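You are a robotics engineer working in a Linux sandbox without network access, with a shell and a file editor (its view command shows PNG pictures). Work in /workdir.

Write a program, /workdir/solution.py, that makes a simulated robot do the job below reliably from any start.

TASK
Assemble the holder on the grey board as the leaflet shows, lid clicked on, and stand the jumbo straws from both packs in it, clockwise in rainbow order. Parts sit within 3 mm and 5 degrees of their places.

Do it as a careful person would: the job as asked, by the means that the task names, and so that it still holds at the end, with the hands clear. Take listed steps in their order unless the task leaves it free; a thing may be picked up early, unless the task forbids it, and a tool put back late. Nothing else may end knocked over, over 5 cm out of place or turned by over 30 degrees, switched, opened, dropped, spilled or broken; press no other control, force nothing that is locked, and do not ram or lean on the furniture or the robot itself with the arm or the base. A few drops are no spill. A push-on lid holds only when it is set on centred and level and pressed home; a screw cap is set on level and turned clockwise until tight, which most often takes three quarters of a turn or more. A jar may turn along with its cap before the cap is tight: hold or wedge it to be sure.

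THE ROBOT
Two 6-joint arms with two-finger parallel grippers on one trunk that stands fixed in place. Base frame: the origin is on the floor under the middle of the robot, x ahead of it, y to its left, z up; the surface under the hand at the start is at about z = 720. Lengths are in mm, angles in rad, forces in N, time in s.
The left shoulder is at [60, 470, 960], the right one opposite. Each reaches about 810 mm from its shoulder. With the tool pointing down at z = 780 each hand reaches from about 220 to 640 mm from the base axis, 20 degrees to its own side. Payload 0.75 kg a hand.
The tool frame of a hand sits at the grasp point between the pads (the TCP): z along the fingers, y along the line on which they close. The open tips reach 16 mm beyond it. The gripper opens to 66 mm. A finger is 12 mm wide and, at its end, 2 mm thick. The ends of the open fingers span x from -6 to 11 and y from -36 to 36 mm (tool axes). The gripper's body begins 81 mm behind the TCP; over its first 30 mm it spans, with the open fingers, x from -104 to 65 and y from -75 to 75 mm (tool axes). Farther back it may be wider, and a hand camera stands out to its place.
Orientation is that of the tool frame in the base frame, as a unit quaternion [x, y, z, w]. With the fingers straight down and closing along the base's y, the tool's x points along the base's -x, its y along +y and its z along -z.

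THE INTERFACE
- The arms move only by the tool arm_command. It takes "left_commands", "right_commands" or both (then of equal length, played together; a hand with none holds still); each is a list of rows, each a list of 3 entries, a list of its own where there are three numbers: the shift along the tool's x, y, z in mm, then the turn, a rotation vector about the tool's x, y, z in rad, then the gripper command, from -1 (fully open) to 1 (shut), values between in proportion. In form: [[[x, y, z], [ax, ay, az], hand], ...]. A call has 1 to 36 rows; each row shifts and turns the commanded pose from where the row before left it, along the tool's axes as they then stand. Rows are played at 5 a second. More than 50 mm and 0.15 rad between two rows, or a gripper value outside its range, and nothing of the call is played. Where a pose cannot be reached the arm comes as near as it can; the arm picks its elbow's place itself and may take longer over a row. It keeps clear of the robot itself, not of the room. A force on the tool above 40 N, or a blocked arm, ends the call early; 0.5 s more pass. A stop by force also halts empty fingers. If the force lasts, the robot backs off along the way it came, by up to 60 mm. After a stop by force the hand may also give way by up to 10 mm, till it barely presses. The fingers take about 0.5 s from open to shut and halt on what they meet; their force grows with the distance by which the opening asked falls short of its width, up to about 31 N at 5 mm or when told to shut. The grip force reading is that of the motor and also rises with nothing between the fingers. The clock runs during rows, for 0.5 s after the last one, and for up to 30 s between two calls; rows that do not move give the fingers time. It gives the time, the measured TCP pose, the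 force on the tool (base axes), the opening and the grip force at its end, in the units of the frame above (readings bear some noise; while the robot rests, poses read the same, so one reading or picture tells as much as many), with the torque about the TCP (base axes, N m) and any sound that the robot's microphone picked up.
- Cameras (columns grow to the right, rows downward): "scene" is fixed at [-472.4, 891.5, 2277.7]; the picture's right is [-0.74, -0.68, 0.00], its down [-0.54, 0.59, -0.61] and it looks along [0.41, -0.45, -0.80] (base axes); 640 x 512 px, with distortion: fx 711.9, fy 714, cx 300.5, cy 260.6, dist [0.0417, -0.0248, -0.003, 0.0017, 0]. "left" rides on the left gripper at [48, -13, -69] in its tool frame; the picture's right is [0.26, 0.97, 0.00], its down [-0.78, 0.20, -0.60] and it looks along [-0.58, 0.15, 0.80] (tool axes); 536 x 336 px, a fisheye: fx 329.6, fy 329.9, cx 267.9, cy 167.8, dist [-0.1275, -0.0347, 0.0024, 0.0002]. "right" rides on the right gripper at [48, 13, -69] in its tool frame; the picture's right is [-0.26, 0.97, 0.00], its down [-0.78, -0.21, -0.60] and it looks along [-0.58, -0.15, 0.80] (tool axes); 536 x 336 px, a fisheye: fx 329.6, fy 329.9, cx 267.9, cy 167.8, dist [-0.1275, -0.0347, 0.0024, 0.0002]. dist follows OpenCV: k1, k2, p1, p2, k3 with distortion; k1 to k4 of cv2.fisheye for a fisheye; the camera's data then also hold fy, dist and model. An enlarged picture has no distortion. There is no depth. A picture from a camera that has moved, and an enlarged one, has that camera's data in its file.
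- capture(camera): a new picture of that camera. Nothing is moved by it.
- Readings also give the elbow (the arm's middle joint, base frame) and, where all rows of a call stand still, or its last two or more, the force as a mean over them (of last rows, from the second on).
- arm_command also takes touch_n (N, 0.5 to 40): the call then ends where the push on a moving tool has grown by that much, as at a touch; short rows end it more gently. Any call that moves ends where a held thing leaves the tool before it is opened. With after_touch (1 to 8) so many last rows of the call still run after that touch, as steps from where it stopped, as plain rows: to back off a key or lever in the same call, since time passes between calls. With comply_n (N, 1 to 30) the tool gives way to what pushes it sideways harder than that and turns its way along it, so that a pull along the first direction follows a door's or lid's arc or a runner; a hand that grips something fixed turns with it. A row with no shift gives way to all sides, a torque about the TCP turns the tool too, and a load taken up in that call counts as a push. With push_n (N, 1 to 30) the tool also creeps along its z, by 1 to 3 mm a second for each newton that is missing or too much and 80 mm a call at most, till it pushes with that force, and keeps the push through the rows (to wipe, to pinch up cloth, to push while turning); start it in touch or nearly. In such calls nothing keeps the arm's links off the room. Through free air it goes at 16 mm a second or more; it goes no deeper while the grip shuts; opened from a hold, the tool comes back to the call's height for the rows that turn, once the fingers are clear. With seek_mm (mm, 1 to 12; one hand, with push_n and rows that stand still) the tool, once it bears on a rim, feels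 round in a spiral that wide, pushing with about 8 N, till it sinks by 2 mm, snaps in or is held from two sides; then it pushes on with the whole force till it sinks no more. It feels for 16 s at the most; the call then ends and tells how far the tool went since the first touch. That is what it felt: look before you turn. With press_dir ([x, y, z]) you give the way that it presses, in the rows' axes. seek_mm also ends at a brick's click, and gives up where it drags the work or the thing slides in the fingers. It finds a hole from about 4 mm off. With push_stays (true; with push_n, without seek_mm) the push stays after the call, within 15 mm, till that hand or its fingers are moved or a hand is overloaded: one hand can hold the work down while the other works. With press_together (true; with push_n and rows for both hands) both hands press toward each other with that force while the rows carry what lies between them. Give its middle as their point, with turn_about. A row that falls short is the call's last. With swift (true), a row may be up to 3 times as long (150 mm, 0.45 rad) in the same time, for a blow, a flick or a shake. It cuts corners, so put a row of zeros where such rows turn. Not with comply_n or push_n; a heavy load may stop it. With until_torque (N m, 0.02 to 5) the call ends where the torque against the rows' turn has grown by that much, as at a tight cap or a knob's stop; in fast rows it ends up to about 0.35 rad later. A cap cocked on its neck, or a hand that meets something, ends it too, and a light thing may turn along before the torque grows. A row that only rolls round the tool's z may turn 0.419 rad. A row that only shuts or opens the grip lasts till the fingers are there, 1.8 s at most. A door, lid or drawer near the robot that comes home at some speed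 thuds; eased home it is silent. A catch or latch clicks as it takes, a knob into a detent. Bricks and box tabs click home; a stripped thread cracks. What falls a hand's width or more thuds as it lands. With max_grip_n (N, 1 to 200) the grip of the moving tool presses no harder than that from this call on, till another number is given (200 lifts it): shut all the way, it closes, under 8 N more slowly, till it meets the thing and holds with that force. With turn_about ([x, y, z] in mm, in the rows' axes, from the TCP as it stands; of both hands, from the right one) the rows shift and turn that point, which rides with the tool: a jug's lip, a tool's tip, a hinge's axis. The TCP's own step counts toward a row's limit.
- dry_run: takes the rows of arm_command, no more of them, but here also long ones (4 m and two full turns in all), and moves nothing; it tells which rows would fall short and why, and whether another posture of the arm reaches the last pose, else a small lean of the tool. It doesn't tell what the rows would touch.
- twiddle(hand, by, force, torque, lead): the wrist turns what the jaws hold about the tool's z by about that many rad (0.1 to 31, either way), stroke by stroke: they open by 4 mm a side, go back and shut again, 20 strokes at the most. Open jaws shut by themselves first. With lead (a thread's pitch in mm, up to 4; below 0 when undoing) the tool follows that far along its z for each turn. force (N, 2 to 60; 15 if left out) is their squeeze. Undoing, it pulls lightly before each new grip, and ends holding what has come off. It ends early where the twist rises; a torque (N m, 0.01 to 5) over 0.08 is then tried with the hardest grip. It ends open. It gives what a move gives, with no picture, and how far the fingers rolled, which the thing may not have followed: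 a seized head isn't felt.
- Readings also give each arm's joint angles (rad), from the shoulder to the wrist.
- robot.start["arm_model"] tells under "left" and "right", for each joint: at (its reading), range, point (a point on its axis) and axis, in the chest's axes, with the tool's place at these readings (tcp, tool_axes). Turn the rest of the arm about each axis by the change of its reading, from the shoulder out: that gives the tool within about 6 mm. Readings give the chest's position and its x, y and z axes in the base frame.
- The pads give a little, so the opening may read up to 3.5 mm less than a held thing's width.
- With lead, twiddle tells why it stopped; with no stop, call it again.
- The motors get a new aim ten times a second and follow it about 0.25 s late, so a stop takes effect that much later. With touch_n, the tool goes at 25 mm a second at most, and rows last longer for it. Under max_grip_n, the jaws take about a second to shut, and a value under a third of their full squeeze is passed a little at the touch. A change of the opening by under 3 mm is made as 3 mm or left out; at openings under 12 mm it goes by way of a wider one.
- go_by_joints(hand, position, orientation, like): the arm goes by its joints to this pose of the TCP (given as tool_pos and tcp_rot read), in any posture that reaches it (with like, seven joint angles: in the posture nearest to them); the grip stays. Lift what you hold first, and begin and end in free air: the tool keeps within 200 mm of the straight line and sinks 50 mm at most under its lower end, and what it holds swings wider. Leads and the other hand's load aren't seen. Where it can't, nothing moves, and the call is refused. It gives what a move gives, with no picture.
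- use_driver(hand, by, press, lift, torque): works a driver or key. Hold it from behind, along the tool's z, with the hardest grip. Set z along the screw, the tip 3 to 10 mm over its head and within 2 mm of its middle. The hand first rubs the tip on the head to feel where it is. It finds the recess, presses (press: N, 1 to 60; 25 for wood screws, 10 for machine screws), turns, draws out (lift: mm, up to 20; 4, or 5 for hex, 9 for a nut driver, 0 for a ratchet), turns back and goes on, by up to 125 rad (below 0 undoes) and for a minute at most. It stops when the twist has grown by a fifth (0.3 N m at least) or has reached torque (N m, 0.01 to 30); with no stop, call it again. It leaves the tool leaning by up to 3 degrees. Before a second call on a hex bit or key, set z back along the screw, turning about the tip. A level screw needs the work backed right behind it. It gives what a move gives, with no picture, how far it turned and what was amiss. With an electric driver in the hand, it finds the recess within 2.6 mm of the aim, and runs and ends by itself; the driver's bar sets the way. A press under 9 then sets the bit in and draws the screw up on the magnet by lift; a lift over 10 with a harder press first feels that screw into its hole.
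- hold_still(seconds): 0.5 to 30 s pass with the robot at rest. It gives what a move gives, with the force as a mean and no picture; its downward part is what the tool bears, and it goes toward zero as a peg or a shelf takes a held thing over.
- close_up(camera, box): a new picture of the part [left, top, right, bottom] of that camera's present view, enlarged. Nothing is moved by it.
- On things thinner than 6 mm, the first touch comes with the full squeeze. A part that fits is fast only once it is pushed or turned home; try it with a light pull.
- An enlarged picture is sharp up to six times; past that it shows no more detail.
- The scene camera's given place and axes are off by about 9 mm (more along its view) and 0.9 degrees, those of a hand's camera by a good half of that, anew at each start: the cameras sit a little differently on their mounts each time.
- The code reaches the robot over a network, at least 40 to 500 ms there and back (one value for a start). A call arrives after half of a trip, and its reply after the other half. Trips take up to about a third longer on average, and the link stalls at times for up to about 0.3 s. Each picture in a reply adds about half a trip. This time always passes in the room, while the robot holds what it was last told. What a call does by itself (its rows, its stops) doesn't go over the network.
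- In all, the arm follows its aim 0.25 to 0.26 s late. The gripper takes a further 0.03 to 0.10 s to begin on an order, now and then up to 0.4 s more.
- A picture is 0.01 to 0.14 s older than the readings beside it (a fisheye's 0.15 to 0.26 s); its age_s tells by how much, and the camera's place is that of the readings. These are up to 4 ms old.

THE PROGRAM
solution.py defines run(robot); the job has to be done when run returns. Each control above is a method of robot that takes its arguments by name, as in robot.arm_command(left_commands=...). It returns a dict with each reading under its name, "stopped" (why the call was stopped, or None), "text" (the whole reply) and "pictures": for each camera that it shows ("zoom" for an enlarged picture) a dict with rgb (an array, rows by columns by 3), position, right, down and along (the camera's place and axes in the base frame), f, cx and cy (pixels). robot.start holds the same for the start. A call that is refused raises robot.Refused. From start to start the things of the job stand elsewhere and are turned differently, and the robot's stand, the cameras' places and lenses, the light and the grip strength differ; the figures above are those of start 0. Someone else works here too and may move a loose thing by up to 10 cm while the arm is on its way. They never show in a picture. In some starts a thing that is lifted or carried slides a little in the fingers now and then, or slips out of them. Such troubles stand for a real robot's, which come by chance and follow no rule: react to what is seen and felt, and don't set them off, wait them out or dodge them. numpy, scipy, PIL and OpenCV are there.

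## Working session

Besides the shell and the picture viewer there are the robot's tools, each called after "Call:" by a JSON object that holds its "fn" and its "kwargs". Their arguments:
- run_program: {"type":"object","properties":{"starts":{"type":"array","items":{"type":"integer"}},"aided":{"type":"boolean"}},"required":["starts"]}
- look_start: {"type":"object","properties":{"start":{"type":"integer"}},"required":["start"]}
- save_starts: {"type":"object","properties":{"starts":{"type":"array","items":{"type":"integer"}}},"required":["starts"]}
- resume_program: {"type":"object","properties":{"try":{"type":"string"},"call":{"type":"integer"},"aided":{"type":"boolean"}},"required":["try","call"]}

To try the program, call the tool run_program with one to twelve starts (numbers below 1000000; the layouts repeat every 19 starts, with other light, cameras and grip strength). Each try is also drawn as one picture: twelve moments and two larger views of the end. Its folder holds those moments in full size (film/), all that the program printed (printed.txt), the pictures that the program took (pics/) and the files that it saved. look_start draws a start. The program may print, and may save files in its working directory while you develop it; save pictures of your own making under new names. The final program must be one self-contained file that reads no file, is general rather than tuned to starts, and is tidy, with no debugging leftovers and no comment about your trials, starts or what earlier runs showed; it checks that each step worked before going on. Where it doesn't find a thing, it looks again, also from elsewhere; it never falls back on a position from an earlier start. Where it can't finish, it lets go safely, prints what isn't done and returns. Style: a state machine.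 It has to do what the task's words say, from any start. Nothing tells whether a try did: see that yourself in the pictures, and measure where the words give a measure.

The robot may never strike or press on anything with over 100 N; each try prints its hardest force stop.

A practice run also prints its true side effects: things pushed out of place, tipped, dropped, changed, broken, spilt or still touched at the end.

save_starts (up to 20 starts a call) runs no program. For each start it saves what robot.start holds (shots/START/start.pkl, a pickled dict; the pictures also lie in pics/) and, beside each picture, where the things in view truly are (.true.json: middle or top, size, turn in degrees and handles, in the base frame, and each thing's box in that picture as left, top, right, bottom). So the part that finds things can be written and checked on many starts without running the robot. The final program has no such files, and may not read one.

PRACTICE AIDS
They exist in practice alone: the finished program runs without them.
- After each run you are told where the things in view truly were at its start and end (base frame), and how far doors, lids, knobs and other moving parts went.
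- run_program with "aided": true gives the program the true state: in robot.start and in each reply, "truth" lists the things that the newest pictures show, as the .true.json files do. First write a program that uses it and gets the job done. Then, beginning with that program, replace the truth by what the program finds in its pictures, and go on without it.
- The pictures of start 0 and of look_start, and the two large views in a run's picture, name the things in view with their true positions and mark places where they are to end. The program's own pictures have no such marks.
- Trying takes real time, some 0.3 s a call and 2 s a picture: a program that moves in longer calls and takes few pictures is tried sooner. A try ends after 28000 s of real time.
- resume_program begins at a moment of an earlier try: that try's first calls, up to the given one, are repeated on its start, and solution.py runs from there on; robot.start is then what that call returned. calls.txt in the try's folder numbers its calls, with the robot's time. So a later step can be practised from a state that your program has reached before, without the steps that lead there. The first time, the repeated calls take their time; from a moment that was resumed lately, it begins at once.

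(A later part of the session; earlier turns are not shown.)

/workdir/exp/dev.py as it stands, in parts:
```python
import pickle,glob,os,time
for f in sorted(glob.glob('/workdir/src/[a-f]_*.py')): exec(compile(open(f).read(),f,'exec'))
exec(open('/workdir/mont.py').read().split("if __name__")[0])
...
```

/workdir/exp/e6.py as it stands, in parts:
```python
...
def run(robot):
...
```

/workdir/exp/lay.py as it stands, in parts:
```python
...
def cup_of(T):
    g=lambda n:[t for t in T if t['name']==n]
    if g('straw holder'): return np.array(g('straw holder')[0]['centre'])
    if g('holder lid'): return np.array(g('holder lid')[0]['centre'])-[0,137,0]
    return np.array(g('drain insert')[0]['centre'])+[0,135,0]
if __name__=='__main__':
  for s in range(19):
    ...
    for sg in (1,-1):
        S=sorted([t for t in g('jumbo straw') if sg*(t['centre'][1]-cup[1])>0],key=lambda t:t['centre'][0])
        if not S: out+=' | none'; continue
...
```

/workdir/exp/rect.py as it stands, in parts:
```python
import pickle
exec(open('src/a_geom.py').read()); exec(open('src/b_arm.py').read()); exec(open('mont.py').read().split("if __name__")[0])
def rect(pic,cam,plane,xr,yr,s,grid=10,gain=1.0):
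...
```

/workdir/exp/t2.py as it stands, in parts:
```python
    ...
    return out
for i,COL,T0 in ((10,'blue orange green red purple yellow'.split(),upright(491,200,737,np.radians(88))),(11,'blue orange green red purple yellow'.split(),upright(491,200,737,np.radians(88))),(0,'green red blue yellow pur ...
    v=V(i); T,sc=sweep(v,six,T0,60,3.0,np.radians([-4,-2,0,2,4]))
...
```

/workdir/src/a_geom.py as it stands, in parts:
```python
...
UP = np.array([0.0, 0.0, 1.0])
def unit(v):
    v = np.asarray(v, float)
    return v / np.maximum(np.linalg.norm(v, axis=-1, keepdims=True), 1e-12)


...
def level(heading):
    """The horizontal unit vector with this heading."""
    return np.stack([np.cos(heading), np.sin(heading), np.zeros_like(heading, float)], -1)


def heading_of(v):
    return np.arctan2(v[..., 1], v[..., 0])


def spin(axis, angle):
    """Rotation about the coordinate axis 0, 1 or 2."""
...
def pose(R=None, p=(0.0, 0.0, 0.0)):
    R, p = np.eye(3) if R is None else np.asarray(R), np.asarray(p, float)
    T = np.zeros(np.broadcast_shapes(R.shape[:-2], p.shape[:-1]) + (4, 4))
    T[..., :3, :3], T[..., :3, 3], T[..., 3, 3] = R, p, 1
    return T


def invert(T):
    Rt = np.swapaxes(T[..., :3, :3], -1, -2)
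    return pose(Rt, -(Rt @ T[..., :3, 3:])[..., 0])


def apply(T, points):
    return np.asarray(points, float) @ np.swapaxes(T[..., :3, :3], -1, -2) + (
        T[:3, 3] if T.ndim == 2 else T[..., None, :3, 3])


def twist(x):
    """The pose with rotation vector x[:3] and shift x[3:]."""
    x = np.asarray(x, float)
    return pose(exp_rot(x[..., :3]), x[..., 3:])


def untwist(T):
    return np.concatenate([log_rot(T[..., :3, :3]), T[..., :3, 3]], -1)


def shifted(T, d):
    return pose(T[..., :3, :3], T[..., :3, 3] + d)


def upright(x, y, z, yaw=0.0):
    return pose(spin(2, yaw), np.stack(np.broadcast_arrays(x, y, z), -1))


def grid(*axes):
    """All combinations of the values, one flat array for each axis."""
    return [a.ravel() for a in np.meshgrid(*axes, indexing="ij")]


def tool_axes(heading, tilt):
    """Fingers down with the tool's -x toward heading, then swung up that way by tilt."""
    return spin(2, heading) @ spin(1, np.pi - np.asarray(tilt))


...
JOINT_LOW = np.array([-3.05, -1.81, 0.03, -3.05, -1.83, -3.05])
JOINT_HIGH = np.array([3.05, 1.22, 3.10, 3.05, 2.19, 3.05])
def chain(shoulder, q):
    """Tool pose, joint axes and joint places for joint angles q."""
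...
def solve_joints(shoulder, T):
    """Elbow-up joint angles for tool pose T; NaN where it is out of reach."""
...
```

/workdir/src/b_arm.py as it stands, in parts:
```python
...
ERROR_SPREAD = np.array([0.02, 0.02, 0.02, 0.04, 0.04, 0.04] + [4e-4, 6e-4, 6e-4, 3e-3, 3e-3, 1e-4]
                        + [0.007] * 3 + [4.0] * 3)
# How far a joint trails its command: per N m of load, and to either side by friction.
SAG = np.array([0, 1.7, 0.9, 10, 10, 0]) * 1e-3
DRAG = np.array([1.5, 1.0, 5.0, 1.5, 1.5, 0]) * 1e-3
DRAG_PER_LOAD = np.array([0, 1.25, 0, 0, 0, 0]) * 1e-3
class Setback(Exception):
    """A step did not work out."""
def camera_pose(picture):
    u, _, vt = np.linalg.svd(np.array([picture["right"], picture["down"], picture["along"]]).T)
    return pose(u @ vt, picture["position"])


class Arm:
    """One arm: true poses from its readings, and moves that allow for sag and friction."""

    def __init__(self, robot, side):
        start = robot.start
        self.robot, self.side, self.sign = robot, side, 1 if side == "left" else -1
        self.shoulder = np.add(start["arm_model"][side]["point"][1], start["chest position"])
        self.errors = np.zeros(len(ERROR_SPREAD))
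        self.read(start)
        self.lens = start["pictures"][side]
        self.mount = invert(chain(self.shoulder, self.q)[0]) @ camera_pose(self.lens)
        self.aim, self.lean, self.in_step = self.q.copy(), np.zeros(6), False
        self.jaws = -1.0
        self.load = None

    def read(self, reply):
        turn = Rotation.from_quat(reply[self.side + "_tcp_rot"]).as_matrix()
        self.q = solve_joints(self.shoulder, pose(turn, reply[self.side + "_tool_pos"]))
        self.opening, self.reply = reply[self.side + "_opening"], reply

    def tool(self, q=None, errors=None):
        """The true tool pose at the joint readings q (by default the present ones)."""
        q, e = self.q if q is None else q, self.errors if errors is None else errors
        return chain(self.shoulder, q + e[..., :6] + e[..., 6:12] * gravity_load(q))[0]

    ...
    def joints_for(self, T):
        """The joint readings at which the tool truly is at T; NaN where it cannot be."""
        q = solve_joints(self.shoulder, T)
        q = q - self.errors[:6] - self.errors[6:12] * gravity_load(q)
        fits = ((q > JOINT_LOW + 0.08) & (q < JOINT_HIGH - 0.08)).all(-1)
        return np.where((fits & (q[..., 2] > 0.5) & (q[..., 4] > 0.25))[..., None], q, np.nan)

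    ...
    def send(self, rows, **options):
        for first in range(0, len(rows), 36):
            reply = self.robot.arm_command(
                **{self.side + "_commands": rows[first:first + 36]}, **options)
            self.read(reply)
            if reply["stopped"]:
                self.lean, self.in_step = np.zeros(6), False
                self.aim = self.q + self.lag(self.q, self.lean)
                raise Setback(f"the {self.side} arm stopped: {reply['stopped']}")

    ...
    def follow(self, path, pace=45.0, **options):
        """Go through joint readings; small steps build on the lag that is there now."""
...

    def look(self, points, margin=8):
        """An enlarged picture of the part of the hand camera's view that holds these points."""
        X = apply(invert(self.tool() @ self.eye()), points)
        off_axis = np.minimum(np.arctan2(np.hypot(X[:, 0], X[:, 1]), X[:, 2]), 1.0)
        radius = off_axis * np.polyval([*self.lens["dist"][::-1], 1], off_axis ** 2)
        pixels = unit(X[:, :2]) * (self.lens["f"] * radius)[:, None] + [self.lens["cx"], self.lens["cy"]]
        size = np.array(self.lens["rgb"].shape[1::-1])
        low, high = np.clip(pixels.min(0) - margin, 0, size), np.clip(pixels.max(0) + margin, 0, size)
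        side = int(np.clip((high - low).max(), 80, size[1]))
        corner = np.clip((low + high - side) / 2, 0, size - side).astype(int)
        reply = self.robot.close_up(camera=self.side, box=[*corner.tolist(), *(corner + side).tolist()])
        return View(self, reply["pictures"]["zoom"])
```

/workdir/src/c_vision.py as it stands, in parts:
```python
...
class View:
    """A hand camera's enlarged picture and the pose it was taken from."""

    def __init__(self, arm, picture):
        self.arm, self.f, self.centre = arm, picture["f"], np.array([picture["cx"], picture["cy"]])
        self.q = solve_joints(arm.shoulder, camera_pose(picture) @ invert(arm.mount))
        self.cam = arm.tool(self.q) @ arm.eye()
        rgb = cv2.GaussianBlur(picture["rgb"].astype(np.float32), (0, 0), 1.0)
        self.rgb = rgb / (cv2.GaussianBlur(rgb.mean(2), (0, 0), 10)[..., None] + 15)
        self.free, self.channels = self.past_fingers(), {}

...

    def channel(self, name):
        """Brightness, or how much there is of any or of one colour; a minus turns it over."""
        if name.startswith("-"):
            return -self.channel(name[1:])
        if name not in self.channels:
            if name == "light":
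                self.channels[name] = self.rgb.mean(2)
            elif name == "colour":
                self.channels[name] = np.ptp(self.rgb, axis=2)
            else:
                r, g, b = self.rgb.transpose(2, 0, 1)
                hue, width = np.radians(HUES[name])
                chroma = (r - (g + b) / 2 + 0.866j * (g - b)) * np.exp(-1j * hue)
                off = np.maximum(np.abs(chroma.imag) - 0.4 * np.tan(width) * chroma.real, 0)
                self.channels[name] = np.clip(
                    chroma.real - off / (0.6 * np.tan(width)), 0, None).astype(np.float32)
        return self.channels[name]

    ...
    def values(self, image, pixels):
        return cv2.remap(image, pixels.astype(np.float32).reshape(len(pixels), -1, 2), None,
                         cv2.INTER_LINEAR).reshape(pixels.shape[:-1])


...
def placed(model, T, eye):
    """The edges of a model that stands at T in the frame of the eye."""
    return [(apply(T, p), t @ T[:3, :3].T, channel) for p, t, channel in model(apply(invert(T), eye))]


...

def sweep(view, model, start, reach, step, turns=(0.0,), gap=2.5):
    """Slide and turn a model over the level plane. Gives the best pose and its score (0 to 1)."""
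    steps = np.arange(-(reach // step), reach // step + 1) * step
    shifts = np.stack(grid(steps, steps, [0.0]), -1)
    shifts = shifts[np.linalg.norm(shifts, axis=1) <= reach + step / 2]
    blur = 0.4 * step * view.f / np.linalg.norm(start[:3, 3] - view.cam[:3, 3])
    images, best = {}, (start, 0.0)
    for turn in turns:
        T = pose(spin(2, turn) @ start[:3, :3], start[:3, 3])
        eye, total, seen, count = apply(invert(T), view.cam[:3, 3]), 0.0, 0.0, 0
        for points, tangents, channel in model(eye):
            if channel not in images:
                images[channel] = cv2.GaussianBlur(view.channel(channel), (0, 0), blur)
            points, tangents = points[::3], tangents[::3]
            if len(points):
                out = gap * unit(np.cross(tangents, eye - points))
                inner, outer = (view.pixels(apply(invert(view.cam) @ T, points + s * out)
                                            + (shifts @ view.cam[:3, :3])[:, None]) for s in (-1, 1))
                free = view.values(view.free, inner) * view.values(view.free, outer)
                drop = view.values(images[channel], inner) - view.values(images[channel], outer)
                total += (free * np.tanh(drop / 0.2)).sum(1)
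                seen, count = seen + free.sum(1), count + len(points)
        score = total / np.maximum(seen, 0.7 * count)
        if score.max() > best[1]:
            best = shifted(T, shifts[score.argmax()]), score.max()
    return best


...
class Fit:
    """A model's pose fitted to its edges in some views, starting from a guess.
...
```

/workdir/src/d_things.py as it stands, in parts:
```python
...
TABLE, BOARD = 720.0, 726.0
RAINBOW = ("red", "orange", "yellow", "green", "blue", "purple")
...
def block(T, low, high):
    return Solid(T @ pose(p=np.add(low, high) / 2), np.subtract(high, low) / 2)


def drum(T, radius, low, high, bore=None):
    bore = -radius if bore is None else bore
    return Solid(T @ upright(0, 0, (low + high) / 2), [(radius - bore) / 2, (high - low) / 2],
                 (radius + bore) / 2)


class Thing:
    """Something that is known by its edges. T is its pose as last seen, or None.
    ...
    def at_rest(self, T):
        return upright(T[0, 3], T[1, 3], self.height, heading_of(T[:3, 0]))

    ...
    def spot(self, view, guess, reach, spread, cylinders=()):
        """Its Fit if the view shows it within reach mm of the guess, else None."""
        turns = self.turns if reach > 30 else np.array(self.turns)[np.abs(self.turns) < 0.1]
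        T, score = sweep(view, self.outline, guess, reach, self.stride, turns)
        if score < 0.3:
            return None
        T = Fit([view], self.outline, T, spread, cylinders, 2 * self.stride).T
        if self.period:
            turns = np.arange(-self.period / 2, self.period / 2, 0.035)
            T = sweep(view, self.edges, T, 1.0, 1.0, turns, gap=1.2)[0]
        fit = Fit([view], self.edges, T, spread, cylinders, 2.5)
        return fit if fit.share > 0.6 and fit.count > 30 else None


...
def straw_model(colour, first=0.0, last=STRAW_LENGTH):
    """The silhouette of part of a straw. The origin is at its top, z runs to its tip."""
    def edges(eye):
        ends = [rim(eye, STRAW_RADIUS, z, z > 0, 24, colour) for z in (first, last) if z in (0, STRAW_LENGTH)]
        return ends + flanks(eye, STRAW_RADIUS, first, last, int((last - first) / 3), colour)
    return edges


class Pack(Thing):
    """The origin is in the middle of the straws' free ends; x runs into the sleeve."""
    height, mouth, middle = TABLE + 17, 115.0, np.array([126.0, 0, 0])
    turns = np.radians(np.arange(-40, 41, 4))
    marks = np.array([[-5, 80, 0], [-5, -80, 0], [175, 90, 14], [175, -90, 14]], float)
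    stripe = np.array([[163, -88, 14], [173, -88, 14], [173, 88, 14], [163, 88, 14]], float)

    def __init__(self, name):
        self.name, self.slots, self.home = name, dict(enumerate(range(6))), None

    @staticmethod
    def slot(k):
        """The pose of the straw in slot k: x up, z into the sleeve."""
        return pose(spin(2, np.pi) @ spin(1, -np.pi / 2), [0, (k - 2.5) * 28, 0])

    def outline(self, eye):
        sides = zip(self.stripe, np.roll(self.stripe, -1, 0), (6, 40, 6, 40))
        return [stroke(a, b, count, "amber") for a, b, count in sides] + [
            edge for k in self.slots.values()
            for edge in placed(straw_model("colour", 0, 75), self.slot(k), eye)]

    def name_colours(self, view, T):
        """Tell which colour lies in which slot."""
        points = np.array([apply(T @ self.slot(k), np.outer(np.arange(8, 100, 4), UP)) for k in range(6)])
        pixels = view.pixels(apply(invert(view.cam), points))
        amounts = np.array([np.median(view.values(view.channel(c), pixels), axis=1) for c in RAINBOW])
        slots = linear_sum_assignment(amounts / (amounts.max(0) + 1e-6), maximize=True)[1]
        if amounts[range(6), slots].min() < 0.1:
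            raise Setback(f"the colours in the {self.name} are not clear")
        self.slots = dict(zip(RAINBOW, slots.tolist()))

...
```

View /workdir/v/m.png

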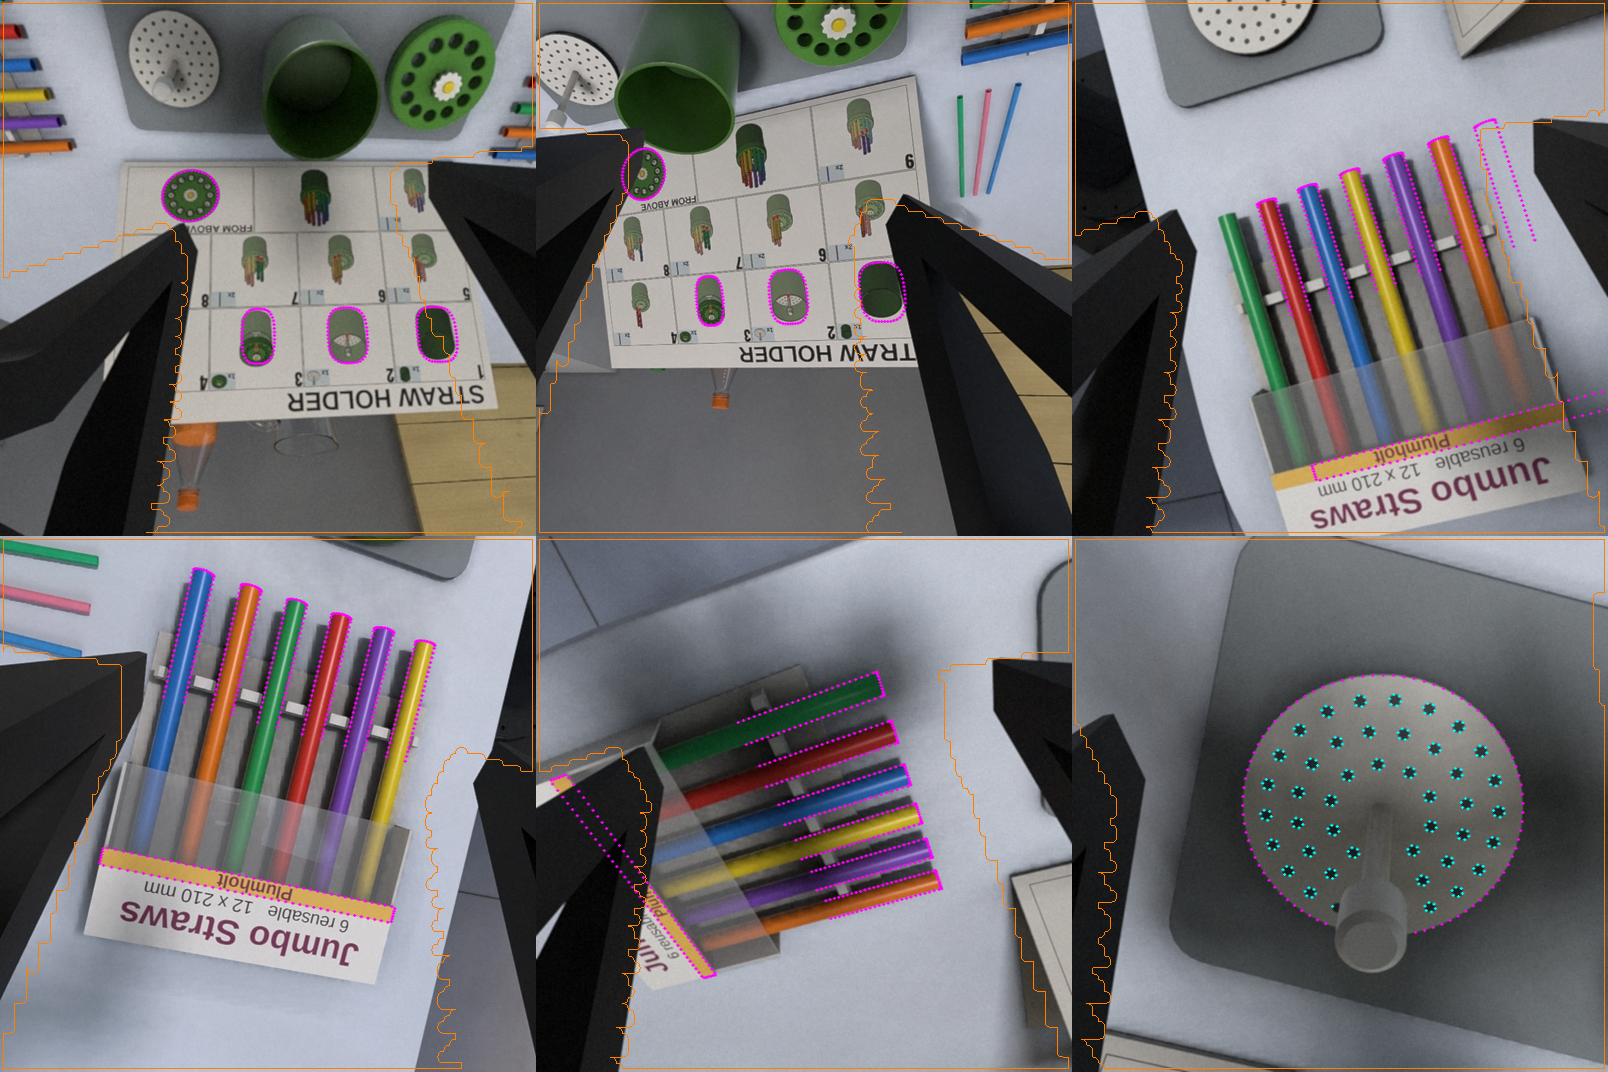

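```bash
cd /workdir; python - <<'EOF'
s=open('src/b_arm.py').read()
s=s.replace('''class Arm:
    """One arm''','''def hand_balls(sign, opening):
    """Balls (x, y, z, radius in the tool frame) that fill the fingers, the hand and its camera."""
    back, across, side = grid([2, 9, 17, 26, 37, 49, 62], [-1, 0, 1], [-1, 1])
    half, radius = np.minimum(6 + 0.39 * back, 30), np.minimum(1 + 0.18 * back, 12)
    fingers = np.c_[across * (half - radius), side * (opening / 2 + radius), 16 - back, radius]
    rail = np.stack(grid([-15, 15], np.linspace(-62, 62, 7), [-86], [16]), -1)
    wrist = np.stack(grid([0], [0], [-115, -145, -175, -205], [36]), -1)
    return np.r_[fingers, rail, wrist, [[51, -13 * sign, -80, 21], [-58, 0, -118, 32], [-86, 0, -118, 32]]]


class Arm:
    """One arm''')
s=s.replace('''        self.jaws = -1.0
        self.load = None
''','''        self.jaws = -1.0
        self.held, self.hold = None, None    # the part in the fingers, and its pose in the tool frame
''')
s=s.replace('''    @staticmethod
    def lag(q, lean):''','''    def balls(self, q, opening=None, loaded=True):
        """Middles and radii of balls that fill the arm and what it holds."""
        balls = hand_balls(self.sign, self.opening if opening is None else opening)
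        if loaded and self.held:
            balls = np.r_[balls, np.c_[apply(self.hold, self.held.balls[:, :3]), self.held.balls[:, 3]]]
        T, _, places = chain(self.shoulder, q + self.errors[:6])
        shares = np.array([[0.5, 0.5, 0], [0.25, 0.75, 0]] + [[0, 1 - s, s] for s in np.linspace(0, 0.9, 7)])
        links = shares @ places[..., 1:4, :]
        return np.concatenate([apply(T, balls[:, :3]), links], -2), np.r_[balls[:, 3], np.full(len(shares), 42)]

    def behind_fingers(self, rays):
        """Which rays, given in the camera's frame, meet the hand's own fingers."""
        eye = self.eye()
        rays, blocked = rays @ eye[:3, :3].T, np.zeros(rays.shape[:-1], bool)
        for z in np.linspace(-50, 18, 18):
            p = eye[:3, 3] + rays * ((z - eye[2, 3]) / np.maximum(rays[..., 2:], 1e-3))
            taper, out = 0.39 * (18 - z), np.abs(p[..., 1]) - self.opening / 2
            blocked |= (np.abs(p[..., 0]) < 7 + taper) & (out > -1.5) & (out < 4 + taper)
        return blocked

    @staticmethod
    def lag(q, lean):''')
s=s.replace("SAG = np.array([0, 1.7, 0.9, 10, 10, 0]) * 1e-3","SAG = np.array([0, 2.1, 1.1, 10, 10, 0]) * 1e-3")
s=s.replace('''    def look(self, points, margin=8):''','''    def look(self, points, other, margin=8):''')
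s=s.replace('''return View(self, reply["pictures"]["zoom"])''','''return View(self, reply["pictures"]["zoom"], other)''')
open('src/b_arm.py','w').write(s)

s=open('src/c_vision.py').read()
a=s.index('    def __init__(self, arm, picture):'); b=s.index('    def channel(self, name):')
s=s[:a]+'''    def __init__(self, arm, picture, other):
        self.arm, self.f, self.centre = arm, picture["f"], np.array([picture["cx"], picture["cy"]])
        self.q = solve_joints(arm.shoulder, camera_pose(picture) @ invert(arm.mount))
        self.cam = arm.tool(self.q) @ arm.eye()
        rgb = cv2.GaussianBlur(picture["rgb"].astype(np.float32), (0, 0), 1.0)
        self.rgb = rgb / (cv2.GaussianBlur(rgb.mean(2), (0, 0), 10)[..., None] + 15)
        self.free, self.channels = self.past_hands(other), {}

    def past_hands(self, other):
        """The pixels that the camera's own fingers and the other arm leave free."""
        height, width = self.rgb.shape[:2]
        u, v = np.meshgrid(np.linspace(0, width, 90), np.linspace(0, height, 90))
        rays = unit(np.dstack([(np.dstack([u, v]) - self.centre) / self.f, np.ones_like(u)]))
        middles, radii = other.balls(other.q, loaded=False)
        middles = apply(invert(self.cam), middles)
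        beside = (middles ** 2).sum(1) - np.maximum(rays @ middles.T, 0) ** 2
        blocked = self.arm.behind_fingers(rays) | (beside < (radii + 4) ** 2).any(-1)
        free = cv2.resize((~blocked).astype(np.float32), (width, height)) > 0.9
        return np.pad(free[3:-3, 3:-3], 3).astype(np.float32)

'''+s[b:]
s=s.replace('''def sweep(view, model, start, reach, step, turns=(0.0,), gap=2.5):
    """Slide and turn a model over the level plane. Gives the best pose and its score (0 to 1)."""''','''def sweep(view, model, starts, reach, step, gap=2.5):
    """Slide a model level from each of some poses. Gives the best pose and its score (0 to 1)."""''')
s=s.replace('''np.linalg.norm(start[:3, 3] - view.cam[:3, 3])
    images, best = {}, (start, 0.0)
    for turn in turns:
        T = pose(spin(2, turn) @ start[:3, :3], start[:3, 3])
''','''np.linalg.norm(starts[0][:3, 3] - view.cam[:3, 3])
    images, best = {}, (starts[0], 0.0)
    for T in starts:
''')
s=s.replace("score = total / np.maximum(seen, 0.7 * count)","score = 2 * total / (seen + count)")
s+='''

def fuse(views, fits, model, guess, spread, cylinders=()):
    """One Fit to all the views, started from where the fits to the single views agree."""
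    weight = sum(fit.weight for fit in fits) + np.diag(np.asarray(spread, float) ** -2)
    pull = sum(fit.weight @ untwist(invert(guess) @ fit.T) for fit in fits)
    return Fit(views, model, guess @ twist(np.linalg.solve(weight, pull)), spread, cylinders, 2.5)
'''
open('src/c_vision.py','w').write(s)

s=open('src/d_things.py').read()
s=s.replace('''        turns = self.turns if reach > 30 else np.array(self.turns)[np.abs(self.turns) < 0.1]
        T, score = sweep(view, self.outline, guess, reach, self.stride, turns)
''','''        turns = [turn for turn in self.turns if reach > 30 or abs(turn) < 0.15]
        T, score = sweep(view, self.outline, guess @ pose(spin(2, turns)), reach, self.stride)
''')
s=s.replace("T = sweep(view, self.edges, T, 1.0, 1.0, turns, gap=1.2)[0]","T = sweep(view, self.edges, T @ pose(spin(2, turns)), 1.0, 1.0, gap=1.2)[0]")
s=s.replace('''            edge for k in self.slots.values()
            for edge in placed(straw_model("colour", 0, 75), self.slot(k), eye)]''','''            edge for k, colour in self.slots.items()
            for edge in placed(straw_model(colour, 0, 75), self.slot(k), eye)]''')
s=s.replace("dict(enumerate(range(6)))",'dict.fromkeys(range(6), "colour")')
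s=s.replace("self.slots = dict(zip(RAINBOW, slots.tolist()))","self.slots = dict(zip(slots.tolist(), RAINBOW))")
open('src/d_things.py','w').write(s)
EOF
cat > src/e_plan.py <<'EOF'


# ------------------------------------------------- keeping clear and looking

JOINT_COST = np.array([1.0, 1.0, 1.0, 0.5, 0.5, 0.4])


def joint_line(a, b, step=0.05):
    count = 1 + int(np.linalg.norm((b - a) * JOINT_COST) / step)
    return np.linspace(a, b, count + 1)[1:]


class Room:
    """The arms and all that they must keep clear of."""

    def __init__(self, arms, things):
        self.arms, self.things, self.chance = arms, things, np.random.default_rng(0)
        self.margin = 45.0    # less once the arms are calibrated
        self.robot = [block(pose(), (-400, -640, 0), (170, 640, 835)),
                      block(pose(), (-200, -130, 0), (90, 130, 2000))]
        self.robot += [drum(upright(*arm.shoulder), 75, -200, -30) for arm in arms]
        # Until the things are found, everything low is taken to be in the way.
        self.unknown = [block(pose(), (0, -2000, 0), (2000, 2000, 990))]

    def other(self, arm):
        return self.arms[1 - self.arms.index(arm)]

    def solids(self, ignore=()):
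        table = [] if "table" in ignore else [block(pose(), (0, -2000, 0), (2000, 2000, BOARD))]
        away = [*ignore, *(arm.held for arm in self.arms)]
        return self.robot + self.unknown + table + [
            solid for thing in self.things if thing.T is not None and thing not in away
            for solid in thing.solids()]

    def gap(self, arm, points, ignore=()):
        """How far points are from the nearest solid, and from the arm that is not this one."""
        gap = np.min([solid.distance(points) for solid in self.solids(ignore)], axis=0)
        if "arms" in ignore:
            return gap
        middles, radii = self.other(arm).balls(self.other(arm).q)
        apart = (cdist(points.reshape(-1, 3), middles) - radii).min(1)
        return np.minimum(gap, apart.reshape(gap.shape) - 20 * ("sight" not in ignore))

    def clearance(self, arm, q, ignore=(), **shape):
        """The arm's least distance from anything at joint readings q; -inf where q is NaN."""
        valid = np.isfinite(q).all(-1)
        clearance = np.full(valid.shape, -np.inf)
        if valid.any():
            middles, radii = arm.balls(q[valid], **shape)
            clearance[valid] = (self.gap(arm, middles, ignore) - radii).min(-1)
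        return clearance

    def route(self, arm, goal):
        """Joint readings at which a short free way to the goal bends, and the goal."""
        ends = np.array([arm.q, goal])
        room_at_ends = self.clearance(arm, ends)

        def free(a, b):
            q = joint_line(a, b, 0.03)
            near = room_at_ends - 3 + 60 * cdist(q * JOINT_COST, ends * JOINT_COST)
            return (self.clearance(arm, q) > np.minimum(near.min(1), self.margin)).all()

        if free(arm.q, goal):
            return [goal]
        raised = [arm.joints_for(shifted(T, rise * UP - back * T[:3, 2]))
                  for T in arm.tool(ends) for rise, back in ((60, 0), (130, 0), (0, 80), (100, 100))]
        for scatter in (0.25, 0.4, 0.6):
            between = arm.q + self.chance.random((250, 1)) * (goal - arm.q)
            nodes = np.r_[raised, arm.joints_for(arm.tool(
                between + scatter * self.chance.normal(size=between.shape)))]
            nodes = np.r_[ends, nodes[self.clearance(arm, nodes) > self.margin][:60]]
            lengths, passed = cdist(nodes * JOINT_COST, nodes * JOINT_COST) + 0.2, {}
            for _ in range(150):
                before, way = dijkstra(lengths, indices=1, return_predecessors=True)[1], [0]
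                while before[way[-1]] >= 0:
                    way.append(before[way[-1]])
                if len(way) == 1:
                    break
                for i, j in zip(way, way[1:]):
                    if not passed.setdefault((i, j), (i, j) in passed or free(nodes[i], nodes[j])):
                        lengths[i, j] = lengths[j, i] = 0
                        break
                else:
                    return nodes[way[1:]]
        raise Setback(f"the {arm.side} arm finds no free way")

    def go(self, arm, goal):
        if not np.isfinite(goal).all():
            raise Setback(f"a pose is out of the {arm.side} arm's reach")
        for q in self.route(arm, goal):
            arm.follow(joint_line(arm.q, q))

    def park(self, arm):
        self.go(arm, arm.joints_for(pose(tool_axes(0.0, 0.0), [330, 400 * arm.sign, 1080])))

    def watch(self, arm, points, distances, slopes, ignore=(), avoid=(), prefer=None):
        """Bring the hand's camera to where it sees the points best.

        slopes: degrees by which it may look down. avoid: camera poses whose direction it should
        not repeat. prefer: a further cost of the joint readings and camera poses."""
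        heading, slope, roll, distance = grid(np.arange(24) * np.pi / 12, np.radians(slopes),
                                              np.arange(12) * np.pi / 6, distances)
        axes = spin(2, heading) @ spin(1, np.pi / 2 + slope) @ spin(2, roll)
        cams = pose(axes, (points.min(0) + points.max(0)) / 2 - distance[:, None] * axes[..., 2])
        q = arm.joints_for(cams @ invert(arm.eye()))
        keep = (arm.clear_of_limits(q)) & (self.clearance(arm, q) > self.margin + 8)
        if not keep.any():
            raise Setback(f"the {arm.side} arm finds no place to look from")
        q, cams = q[keep], cams[keep]
        X = apply(invert(cams), points)
        seen = (np.abs(X[..., :2]) < 0.48 * X[..., 2:]).all(-1) & ~arm.behind_fingers(X)
        eyes, which = np.unique(cams[:, :3, 3].round(), axis=0, return_inverse=True)
        steps = np.r_[8:100:7, 110:260:25][:, None]
        sights = points[:, None] + steps * unit(eyes[:, None] - points)[:, :, None]
        seen &= (self.gap(arm, sights, (*ignore, "table", "sight")).min(-1) > 0)[which]
        cost = 8 * (1 - seen.mean(1)) + 0.5 * np.linalg.norm((q - arm.q) * JOINT_COST, axis=1)
        for cam in avoid:
            cost += 8 * np.clip((cams[:, :3, 2] @ cam[:3, 2] - 0.55) / 0.45, 0, 1)
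        self.go(arm, q[np.argmin(cost + (prefer(q, cams) if prefer else 0))])


# ------------------------------------------------------------- calibration

class Calibration:
    """The arms' reading errors and the places of resting things, fitted to all sightings."""

    def __init__(self, arms):
        self.arms, self.sightings = arms, []

    def add(self, view, thing, fit):
        """Note a sighting; its doubt is that of the picture and of the play in the arm."""
        seen = invert(view.cam) @ fit.T
        play = np.array([untwist(invert(seen) @ twist(x) @ seen)
                         for x in np.diag([0.002] * 3 + [0.4] * 3)])
        doubt = np.linalg.inv(fit.weight / 4 + 1e-4 * np.eye(6)) + play.T @ play
        self.sightings.append((view.arm, thing, view.q, seen, np.linalg.cholesky(np.linalg.inv(doubt)).T))
        if thing.T is None:
            thing.T = thing.at_rest(fit.T)

    def solve(self):
        """Update arms and things. Gives each sighting's misfit, in standard deviations."""
        things = list(dict.fromkeys(sighting[1] for sighting in self.sightings))
        side = np.array([self.arms.index(sighting[0]) for sighting in self.sightings])
        which = np.array([things.index(sighting[1]) for sighting in self.sightings])
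        q, seen, whiten = (np.array([sighting[k] for sighting in self.sightings]) for k in (2, 3, 4))
        heights, count = np.array([thing.height for thing in things]), 2 * len(ERROR_SPREAD)

        def unpack(x):
            px, py, yaw = x[count:].reshape(-1, 3).T
            return x[:count].reshape(2, -1) * ERROR_SPREAD, upright(px, py, heights, yaw)

        def misfits(x):
            errors, places = unpack(x)
            cams = np.zeros_like(seen)
            for k, arm in enumerate(self.arms):
                cams[side == k] = arm.tool(q[side == k], errors[k]) @ arm.eye(errors[k])
            return (whiten @ untwist(invert(cams @ seen) @ places[which])[..., None])[..., 0]

        def residuals(x):
            misfit = misfits(x)
            softened = misfit / (1 + (misfit ** 2).mean(1, keepdims=True) / 4) ** 0.25
            return np.r_[softened.ravel(), x[:count], 1e-2 * (x[count:] - start[count:])]

        start = np.r_[np.ravel([arm.errors / ERROR_SPREAD for arm in self.arms]),
                      np.ravel([[*thing.T[:2, 3], heading_of(thing.T[:3, 0])] for thing in things])]
        x = least_squares(residuals, start, x_scale="jac", max_nfev=25).x
        errors, places = unpack(x)
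        for arm, error in zip(self.arms, errors):
            arm.errors = error
        for thing, T in zip(things, places):
            thing.T = T
        return np.sqrt((misfits(x) ** 2).mean(1))
EOF
python - <<'EOF'
s=open('/workdir/src/b_arm.py').read()
s=s.replace('''    def balls(self, q,''','''    @staticmethod
    def clear_of_limits(q):
        """Whether there is room to work round these joint readings."""
        inside = ((q > JOINT_LOW + 0.15) & (q < JOINT_HIGH - 0.15)).all(-1)
        return inside & (q[..., 2] > 0.62) & (q[..., 4] > 0.4) & (np.abs(q[..., 3]) < 2.0)

    def balls(self, q,''')
open('/workdir/src/b_arm.py','w').write(s)
s=open('/workdir/src/e_plan.py').read()
s=s.replace("keep = (arm.clear_of_limits(q)) & (","keep = arm.clear_of_limits(q) & (")
open('/workdir/src/e_plan.py','w').write(s)
EOF
```

```text
(no output)
```

```bash
cd /workdir; wc -l src/*.py exp/wrap.py; cat > exp/fake.py <<'EOF'
"""A kinematic stand-in with perfect vision, to test planning: fake.py start [start...]"""
import pickle,sys,glob,time,os,traceback
exec(open('/workdir/exp/lay.py').read().split("if __name__")[0])
for f in sorted(glob.glob('/workdir/src/[a-f]_*.py')): exec(compile(open(f).read(),f,'exec'))
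np.set_printoptions(precision=1,suppress=True,linewidth=200)
SAG*=0; DRAG*=0; DRAG_PER_LOAD*=0
VERB=os.environ.get('V')
class Fake:
    class Refused(Exception): pass
    def __init__(s,st):
        s.start=pickle.load(open(f'/workdir/shots/{st}/start.pkl','rb')); s.r=dict(s.start); s.n=0; s.pics=0; s.rows=0
        s.T={a:pose(Rotation.from_quat(s.r[a+'_tcp_rot']).as_matrix(),s.r[a+'_tool_pos']) for a in ('left','right')}
        s.mount={a:invert(s.T[a])@camera_pose(s.start['pictures'][a]) for a in s.T}
    def rep(s):
        s.n+=1
        for a,T in s.T.items(): s.r[a+'_tcp_rot']=Rotation.from_matrix(T[:3,:3]).as_quat(); s.r[a+'_tool_pos']=T[:3,3].copy(); s.r[a+'_mean force']=[0,0,0]
        return dict(s.r)
    def arm_command(s,**k):
        for a in s.T:
            for d,w,g in k.get(a+'_commands',[]):
                assert np.linalg.norm(d)<=50 and np.linalg.norm(w)<=.15 and -1<=g<=1
                s.T[a]=s.T[a]@twist(np.r_[w,d]); s.rows+=1
                s.r[a+'_opening']=(1-g)*33 if g<1 else s.job.part.width-1
        return s.rep()
    def go_by_joints(s,hand,position,orientation,**k): s.T[hand]=pose(Rotation.from_quat(orientation).as_matrix(),position); return s.rep()
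    def close_up(s,camera,box):
        r=s.rep(); s.pics+=1; C=s.T[camera]@s.mount[camera]
        r['pictures']={'zoom':dict(rgb=np.zeros((16,16,3),'u1'),f=20.,cx=8,cy=8,position=C[:3,3],right=C[:3,0],down=C[:3,1],along=C[:3,2])}; return r
def truth(st):
    T=things(st); cup=cup_of(T); W={}
    W['cup']=upright(cup[0],cup[1],831,-1.57); W['lid']=upright(cup[0],cup[1]+137,747,-1.57); W['insert']=upright(cup[0],cup[1]-135,737,-1.57)
    lf=LEAF.get(st,cup[:2]+[114,-5]); W['leaflet']=upright(lf[0],lf[1],720,0)
    for sg,n in ((1,'left pack'),(-1,'right pack')):
        S=sorted([t for t in T if t['name']=='jumbo straw' and sg*(t['centre'][1]-cup[1])>0],key=lambda t:t['centre'][0])
        a=np.radians(S[0]['yaw']); c=np.mean([t['centre'] for t in S],0)-105*level(a); W[n]=upright(*c,a)
    return W
LEAF={}
if os.path.exists('/workdir/exp/leaf.py'): exec(open('/workdir/exp/leaf.py').read())
class F: pass
def mkfit(T): f=F(); f.T=T; f.weight=np.diag([1e6]*3+[50]*3); f.share=1; f.count=100; return f
def spot(self,view,guess,reach,spread,cyl=()):
    job=view.arm.robot.job
    if job.part is not None or self.name not in W: return mkfit(guess)
    return mkfit(W[self.name]) if np.linalg.norm((W[self.name]-guess)[:2,3])<reach else None
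Thing.spot=spot
def name_colours(self,view,T): self.slots=dict(enumerate('blue orange green red purple yellow'.split() if 'left' in self.name else 'green red blue yellow purple orange'.split()))
Pack.name_colours=name_colours
Fit=lambda views,model,guess,*a,**k: mkfit(guess)
sweep=lambda view,model,starts,*a,**k:(starts[len(starts)//2],1.0)
_si=Setback.__init__
def si(self,*a): _si(self,*a); print('   SETBACK',f.job.part and f.job.part.name,*a)
Setback.__init__=si
if os.path.exists('/workdir/exp/fakehook.py'): exec(open('/workdir/exp/fakehook.py').read())
for st in map(int,sys.argv[1:]):
    W=truth(st); f=Fake(st); t=time.time(); f.job=Job(f)
    try: f.job.run()
    except Exception: print(traceback.format_exc()[-900:])
    print(st,f.n,'calls',f.pics,'pics',f.rows,'rows',round(time.time()-t),'s',flush=True)
EOF
export OMP_NUM_THREADS=1 OPENBLAS_NUM_THREADS=1; python exp/fake.py 7 0 13
```

```text
  156 src/a_geom.py
  172 src/b_arm.py
  220 src/c_vision.py
  237 src/d_things.py
  185 src/e_plan.py
  152 src/f_job.py
   97 exp/wrap.py
 1219 total
7 76 calls 33 pics 638 rows 8 s
0 79 calls 33 pics 704 rows 10 s
13 77 calls 33 pics 691 rows 7 s
```

Call:
{"fn": "run_program", "kwargs": {"starts": [7,0,13]}}

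```text
start 7: the program ran to its end; ended at 103 s after 43 calls; force stops 0; side effects: none; picture: runs/012_start7/film.png
truly, at the start (base frame, mm): straw holder middle [470.0, -40.0, 778.0], turned -92.0 degrees; drain insert middle [465.0, -175.0, 770.0], turned -92.0 degrees; jumbo straw middle [425.0, 308.0, 737.0], turned 88.0 degrees; jumbo straw middle [453.0, 308.0, 737.0], turned 88.0 degrees; jumbo straw middle [481.0, 307.0, 737.0], turned 88.0 degrees; jumbo straw middle [509.0, 306.0, 737.0], turned 88.0 degrees; jumbo straw middle [537.0, 305.0, 737.0], turned 88.0 degrees; jumbo straw middle [565.0, 305.0, 737.0], turned 88.0 degrees; jumbo straw middle [417.0, -418.0, 737.0], turned -87.0 degrees; jumbo straw middle [445.0, -417.0, 737.0], turned -87.0 degrees; jumbo straw middle [473.0, -416.0, 737.0], turned -87.0 degrees; jumbo straw middle [501.0, -415.0, 737.0], turned -87.0 degrees; jumbo straw middle [529.0, -413.0, 737.0], turned -87.0 degrees; jumbo straw middle [557.0, -412.0, 737.0], turned -87.0 degrees; holder lid middle [474.0, 97.0, 746.0], turned -92.0 degrees; parts board middle [470.0, -40.0, 723.0], turned -92.0 degrees
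truly, at the end (base frame, mm): straw holder middle [470.0, -40.0, 778.0], turned -92.0 degrees; drain insert middle [465.0, -175.0, 770.0], turned -92.0 degrees; jumbo straw middle [425.0, 308.0, 737.0], turned 88.0 degrees; jumbo straw middle [453.0, 308.0, 737.0], turned 88.0 degrees; jumbo straw middle [481.0, 307.0, 737.0], turned 88.0 degrees; jumbo straw middle [509.0, 306.0, 737.0], turned 88.0 degrees; jumbo straw middle [537.0, 305.0, 737.0], turned 88.0 degrees; jumbo straw middle [565.0, 305.0, 737.0], turned 88.0 degrees; jumbo straw middle [417.0, -418.0, 737.0], turned -87.0 degrees; jumbo straw middle [445.0, -417.0, 737.0], turned -87.0 degrees; jumbo straw middle [473.0, -416.0, 737.0], turned -87.0 degrees; jumbo straw middle [501.0, -415.0, 737.0], turned -87.0 degrees; jumbo straw middle [529.0, -413.0, 737.0], turned -87.0 degrees; jumbo straw middle [557.0, -412.0, 737.0], turned -87.0 degrees; holder lid middle [474.0, 97.0, 746.0], turned -92.0 degrees; straw pack middle [488.0, -435.0, 735.0], turned -87.0 degrees
ate()
  File "solution.py", line 1190, in inner
    r = fn(self)
  File "solution.py", line 1091, in survey
    self.practise(arm, thing, (340, 400, 460))
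    ~~~~~~~~~~~~~^^^^^^^^^^^^^^^^^^^^^^^^^^^^^
  File "solution.py", line 1070, in practise
    view, fit = self.sight(arm, seen, 25, UNCALIBRATED, prefer=lambda q, cams: -2 * np.minimum(
                ~~~~~~~~~~^^^^^^^^^^^^^^^^^^^^^^^^^^^^^^^^^^^^^^^^^^^^^^^^^^^^^^^^^^^^^^^^^^^^^
        cdist(q * scale, earlier * scale).min(1), 1.3))
        ^^^^^^^^^^^^^^^^^^^^^^^^^^^^^^^^^^^^^^^^^^^^^^^
  File "solution.py", line 1055, in sight
    raise Setback(f"the {thing.name} is not seen clearly")
<run_path>.Setback: the cup is not seen clearly

calls 43 pictures 18 time 73

start 0: the program ran to its end; ended at 238 s after 93 calls; force stops 0; side effects: none; picture: runs/012_start0/film.png
truly, at the start (base frame, mm): straw holder middle [331.0, 56.0, 778.0], turned -88.0 degrees; drain insert middle [336.0, -79.0, 770.0], turned -88.0 degrees; jumbo straw middle [268.0, 410.0, 737.0], turned 100.0 degrees; jumbo straw middle [295.0, 415.0, 737.0], turned 100.0 degrees; jumbo straw middle [323.0, 420.0, 737.0], turned 100.0 degrees; jumbo straw middle [351.0, 424.0, 737.0], turned 100.0 degrees; jumbo straw middle [378.0, 429.0, 737.0], turned 100.0 degrees; jumbo straw middle [406.0, 434.0, 737.0], turned 100.0 degrees; jumbo straw middle [291.0, -286.0, 737.0], turned -117.0 degrees; jumbo straw middle [316.0, -299.0, 737.0], turned -117.0 degrees; jumbo straw middle [341.0, -311.0, 737.0], turned -117.0 degrees; jumbo straw middle [366.0, -324.0, 737.0], turned -117.0 degrees; jumbo straw middle [391.0, -336.0, 737.0], turned -117.0 degrees; jumbo straw middle [416.0, -349.0, 737.0], turned -117.0 degrees; holder lid middle [325.0, 193.0, 746.0], turned -88.0 degrees; straw holder leaflet middle [525.0, 50.0, 853.0], turned -90.0 degrees
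truly, at the end (base frame, mm): straw holder middle [331.0, 56.0, 778.0], turned -88.0 degrees; drain insert middle [336.0, -79.0, 770.0], turned -88.0 degrees; jumbo straw middle [268.0, 410.0, 737.0], turned 100.0 degrees; jumbo straw middle [295.0, 415.0, 737.0], turned 100.0 degrees; jumbo straw middle [323.0, 420.0, 737.0], turned 100.0 degrees; jumbo straw middle [351.0, 424.0, 737.0], turned 100.0 degrees; jumbo straw middle [378.0, 429.0, 737.0], turned 100.0 degrees; jumbo straw middle [406.0, 434.0, 737.0], turned 100.0 degrees; jumbo straw middle [291.0, -286.0, 737.0], turned -117.0 degrees; jumbo straw middle [316.0, -299.0, 737.0], turned -117.0 degrees; jumbo straw middle [341.0, -311.0, 737.0], turned -117.0 degrees; jumbo straw middle [366.0, -324.0, 737.0], turned -117.0 degrees; jumbo straw middle [391.0, -336.0, 737.0], turned -117.0 degrees; jumbo straw middle [416.0, -349.0, 737.0], turned -117.0 degrees; holder lid middle [325.0, 193.0, 746.0], turned -88.0 degrees; straw pack middle [333.0, 441.0, 735.0], turned -80.0 degrees
  File "solution.py", line 1190, in inner
    r = fn(self)
  File "solution.py", line 1112, in calibrate
    self.locate(arm, self.leaflet)
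    ~~~~~~~~~~~^^^^^^^^^^^^^^^^^^^
  File "solution.py", line 1060, in locate
    view, fit = self.sight(arm, thing, 15, RESTING, prefer=prefer)
                ~~~~~~~~~~^^^^^^^^^^^^^^^^^^^^^^^^^^^^^^^^^^^^^^^^
  File "solution.py", line 1053, in sight
    thing.T = guess = thing.at_rest(self.search(arm, thing, guess, spread)[1].T)
                                    ~~~~~~~~~~~^^^^^^^^^^^^^^^^^^^^^^^^^^^
  File "solution.py", line 1041, in search
    raise Setback(f"the {thing.name} is not to be seen")
<run_path>.Setback: the leaflet is not to be seen

calls 93 pictures 42 time 191

start 13: the program ran to its end; ended at 248 s after 84 calls; force stops 0; side effects: none; picture: runs/012_start13/film.png
truly, at the start (base frame, mm): straw holder middle [509.0, 66.0, 778.0], turned -92.0 degrees; drain insert middle [505.0, -69.0, 770.0], turned -92.0 degrees; jumbo straw middle [448.0, 427.0, 737.0], turned 82.0 degrees; jumbo straw middle [476.0, 423.0, 737.0], turned 82.0 degrees; jumbo straw middle [503.0, 419.0, 737.0], turned 82.0 degrees; jumbo straw middle [531.0, 415.0, 737.0], turned 82.0 degrees; jumbo straw middle [559.0, 412.0, 737.0], turned 82.0 degrees; jumbo straw middle [587.0, 408.0, 737.0], turned 82.0 degrees; jumbo straw middle [503.0, -277.0, 737.0], turned -107.0 degrees; jumbo straw middle [530.0, -285.0, 737.0], turned -107.0 degrees; jumbo straw middle [557.0, -293.0, 737.0], turned -107.0 degrees; jumbo straw middle [583.0, -301.0, 737.0], turned -107.0 degrees; jumbo straw middle [610.0, -309.0, 737.0], turned -107.0 degrees; jumbo straw middle [637.0, -317.0, 737.0], turned -107.0 degrees; holder lid middle [513.0, 203.0, 746.0], turned -92.0 degrees; parts board middle [509.0, 66.0, 723.0], turned -92.0 degrees
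truly, at the end (base frame, mm): straw holder middle [509.0, 66.0, 778.0], turned -92.0 degrees; drain insert middle [505.0, -69.0, 770.0], turned -92.0 degrees; jumbo straw middle [448.0, 427.0, 737.0], turned 82.0 degrees; jumbo straw middle [476.0, 423.0, 737.0], turned 82.0 degrees; jumbo straw middle [503.0, 419.0, 737.0], turned 82.0 degrees; jumbo straw middle [531.0, 415.0, 737.0], turned 82.0 degrees; jumbo straw middle [559.0, 412.0, 737.0], turned 82.0 degrees; jumbo straw middle [587.0, 408.0, 737.0], turned 82.0 degrees; jumbo straw middle [503.0, -277.0, 737.0], turned -107.0 degrees; jumbo straw middle [530.0, -285.0, 737.0], turned -107.0 degrees; jumbo straw middle [557.0, -293.0, 737.0], turned -107.0 degrees; jumbo straw middle [583.0, -301.0, 737.0], turned -107.0 degrees; jumbo straw middle [610.0, -309.0, 737.0], turned -107.0 degrees; jumbo straw middle [637.0, -317.0, 737.0], turned -107.0 degrees; holder lid middle [513.0, 203.0, 746.0], turned -92.0 degrees; straw pack middle [520.0, 437.0, 735.0], turned -98.0 degrees
calls 84 pictures 37 time 180
```

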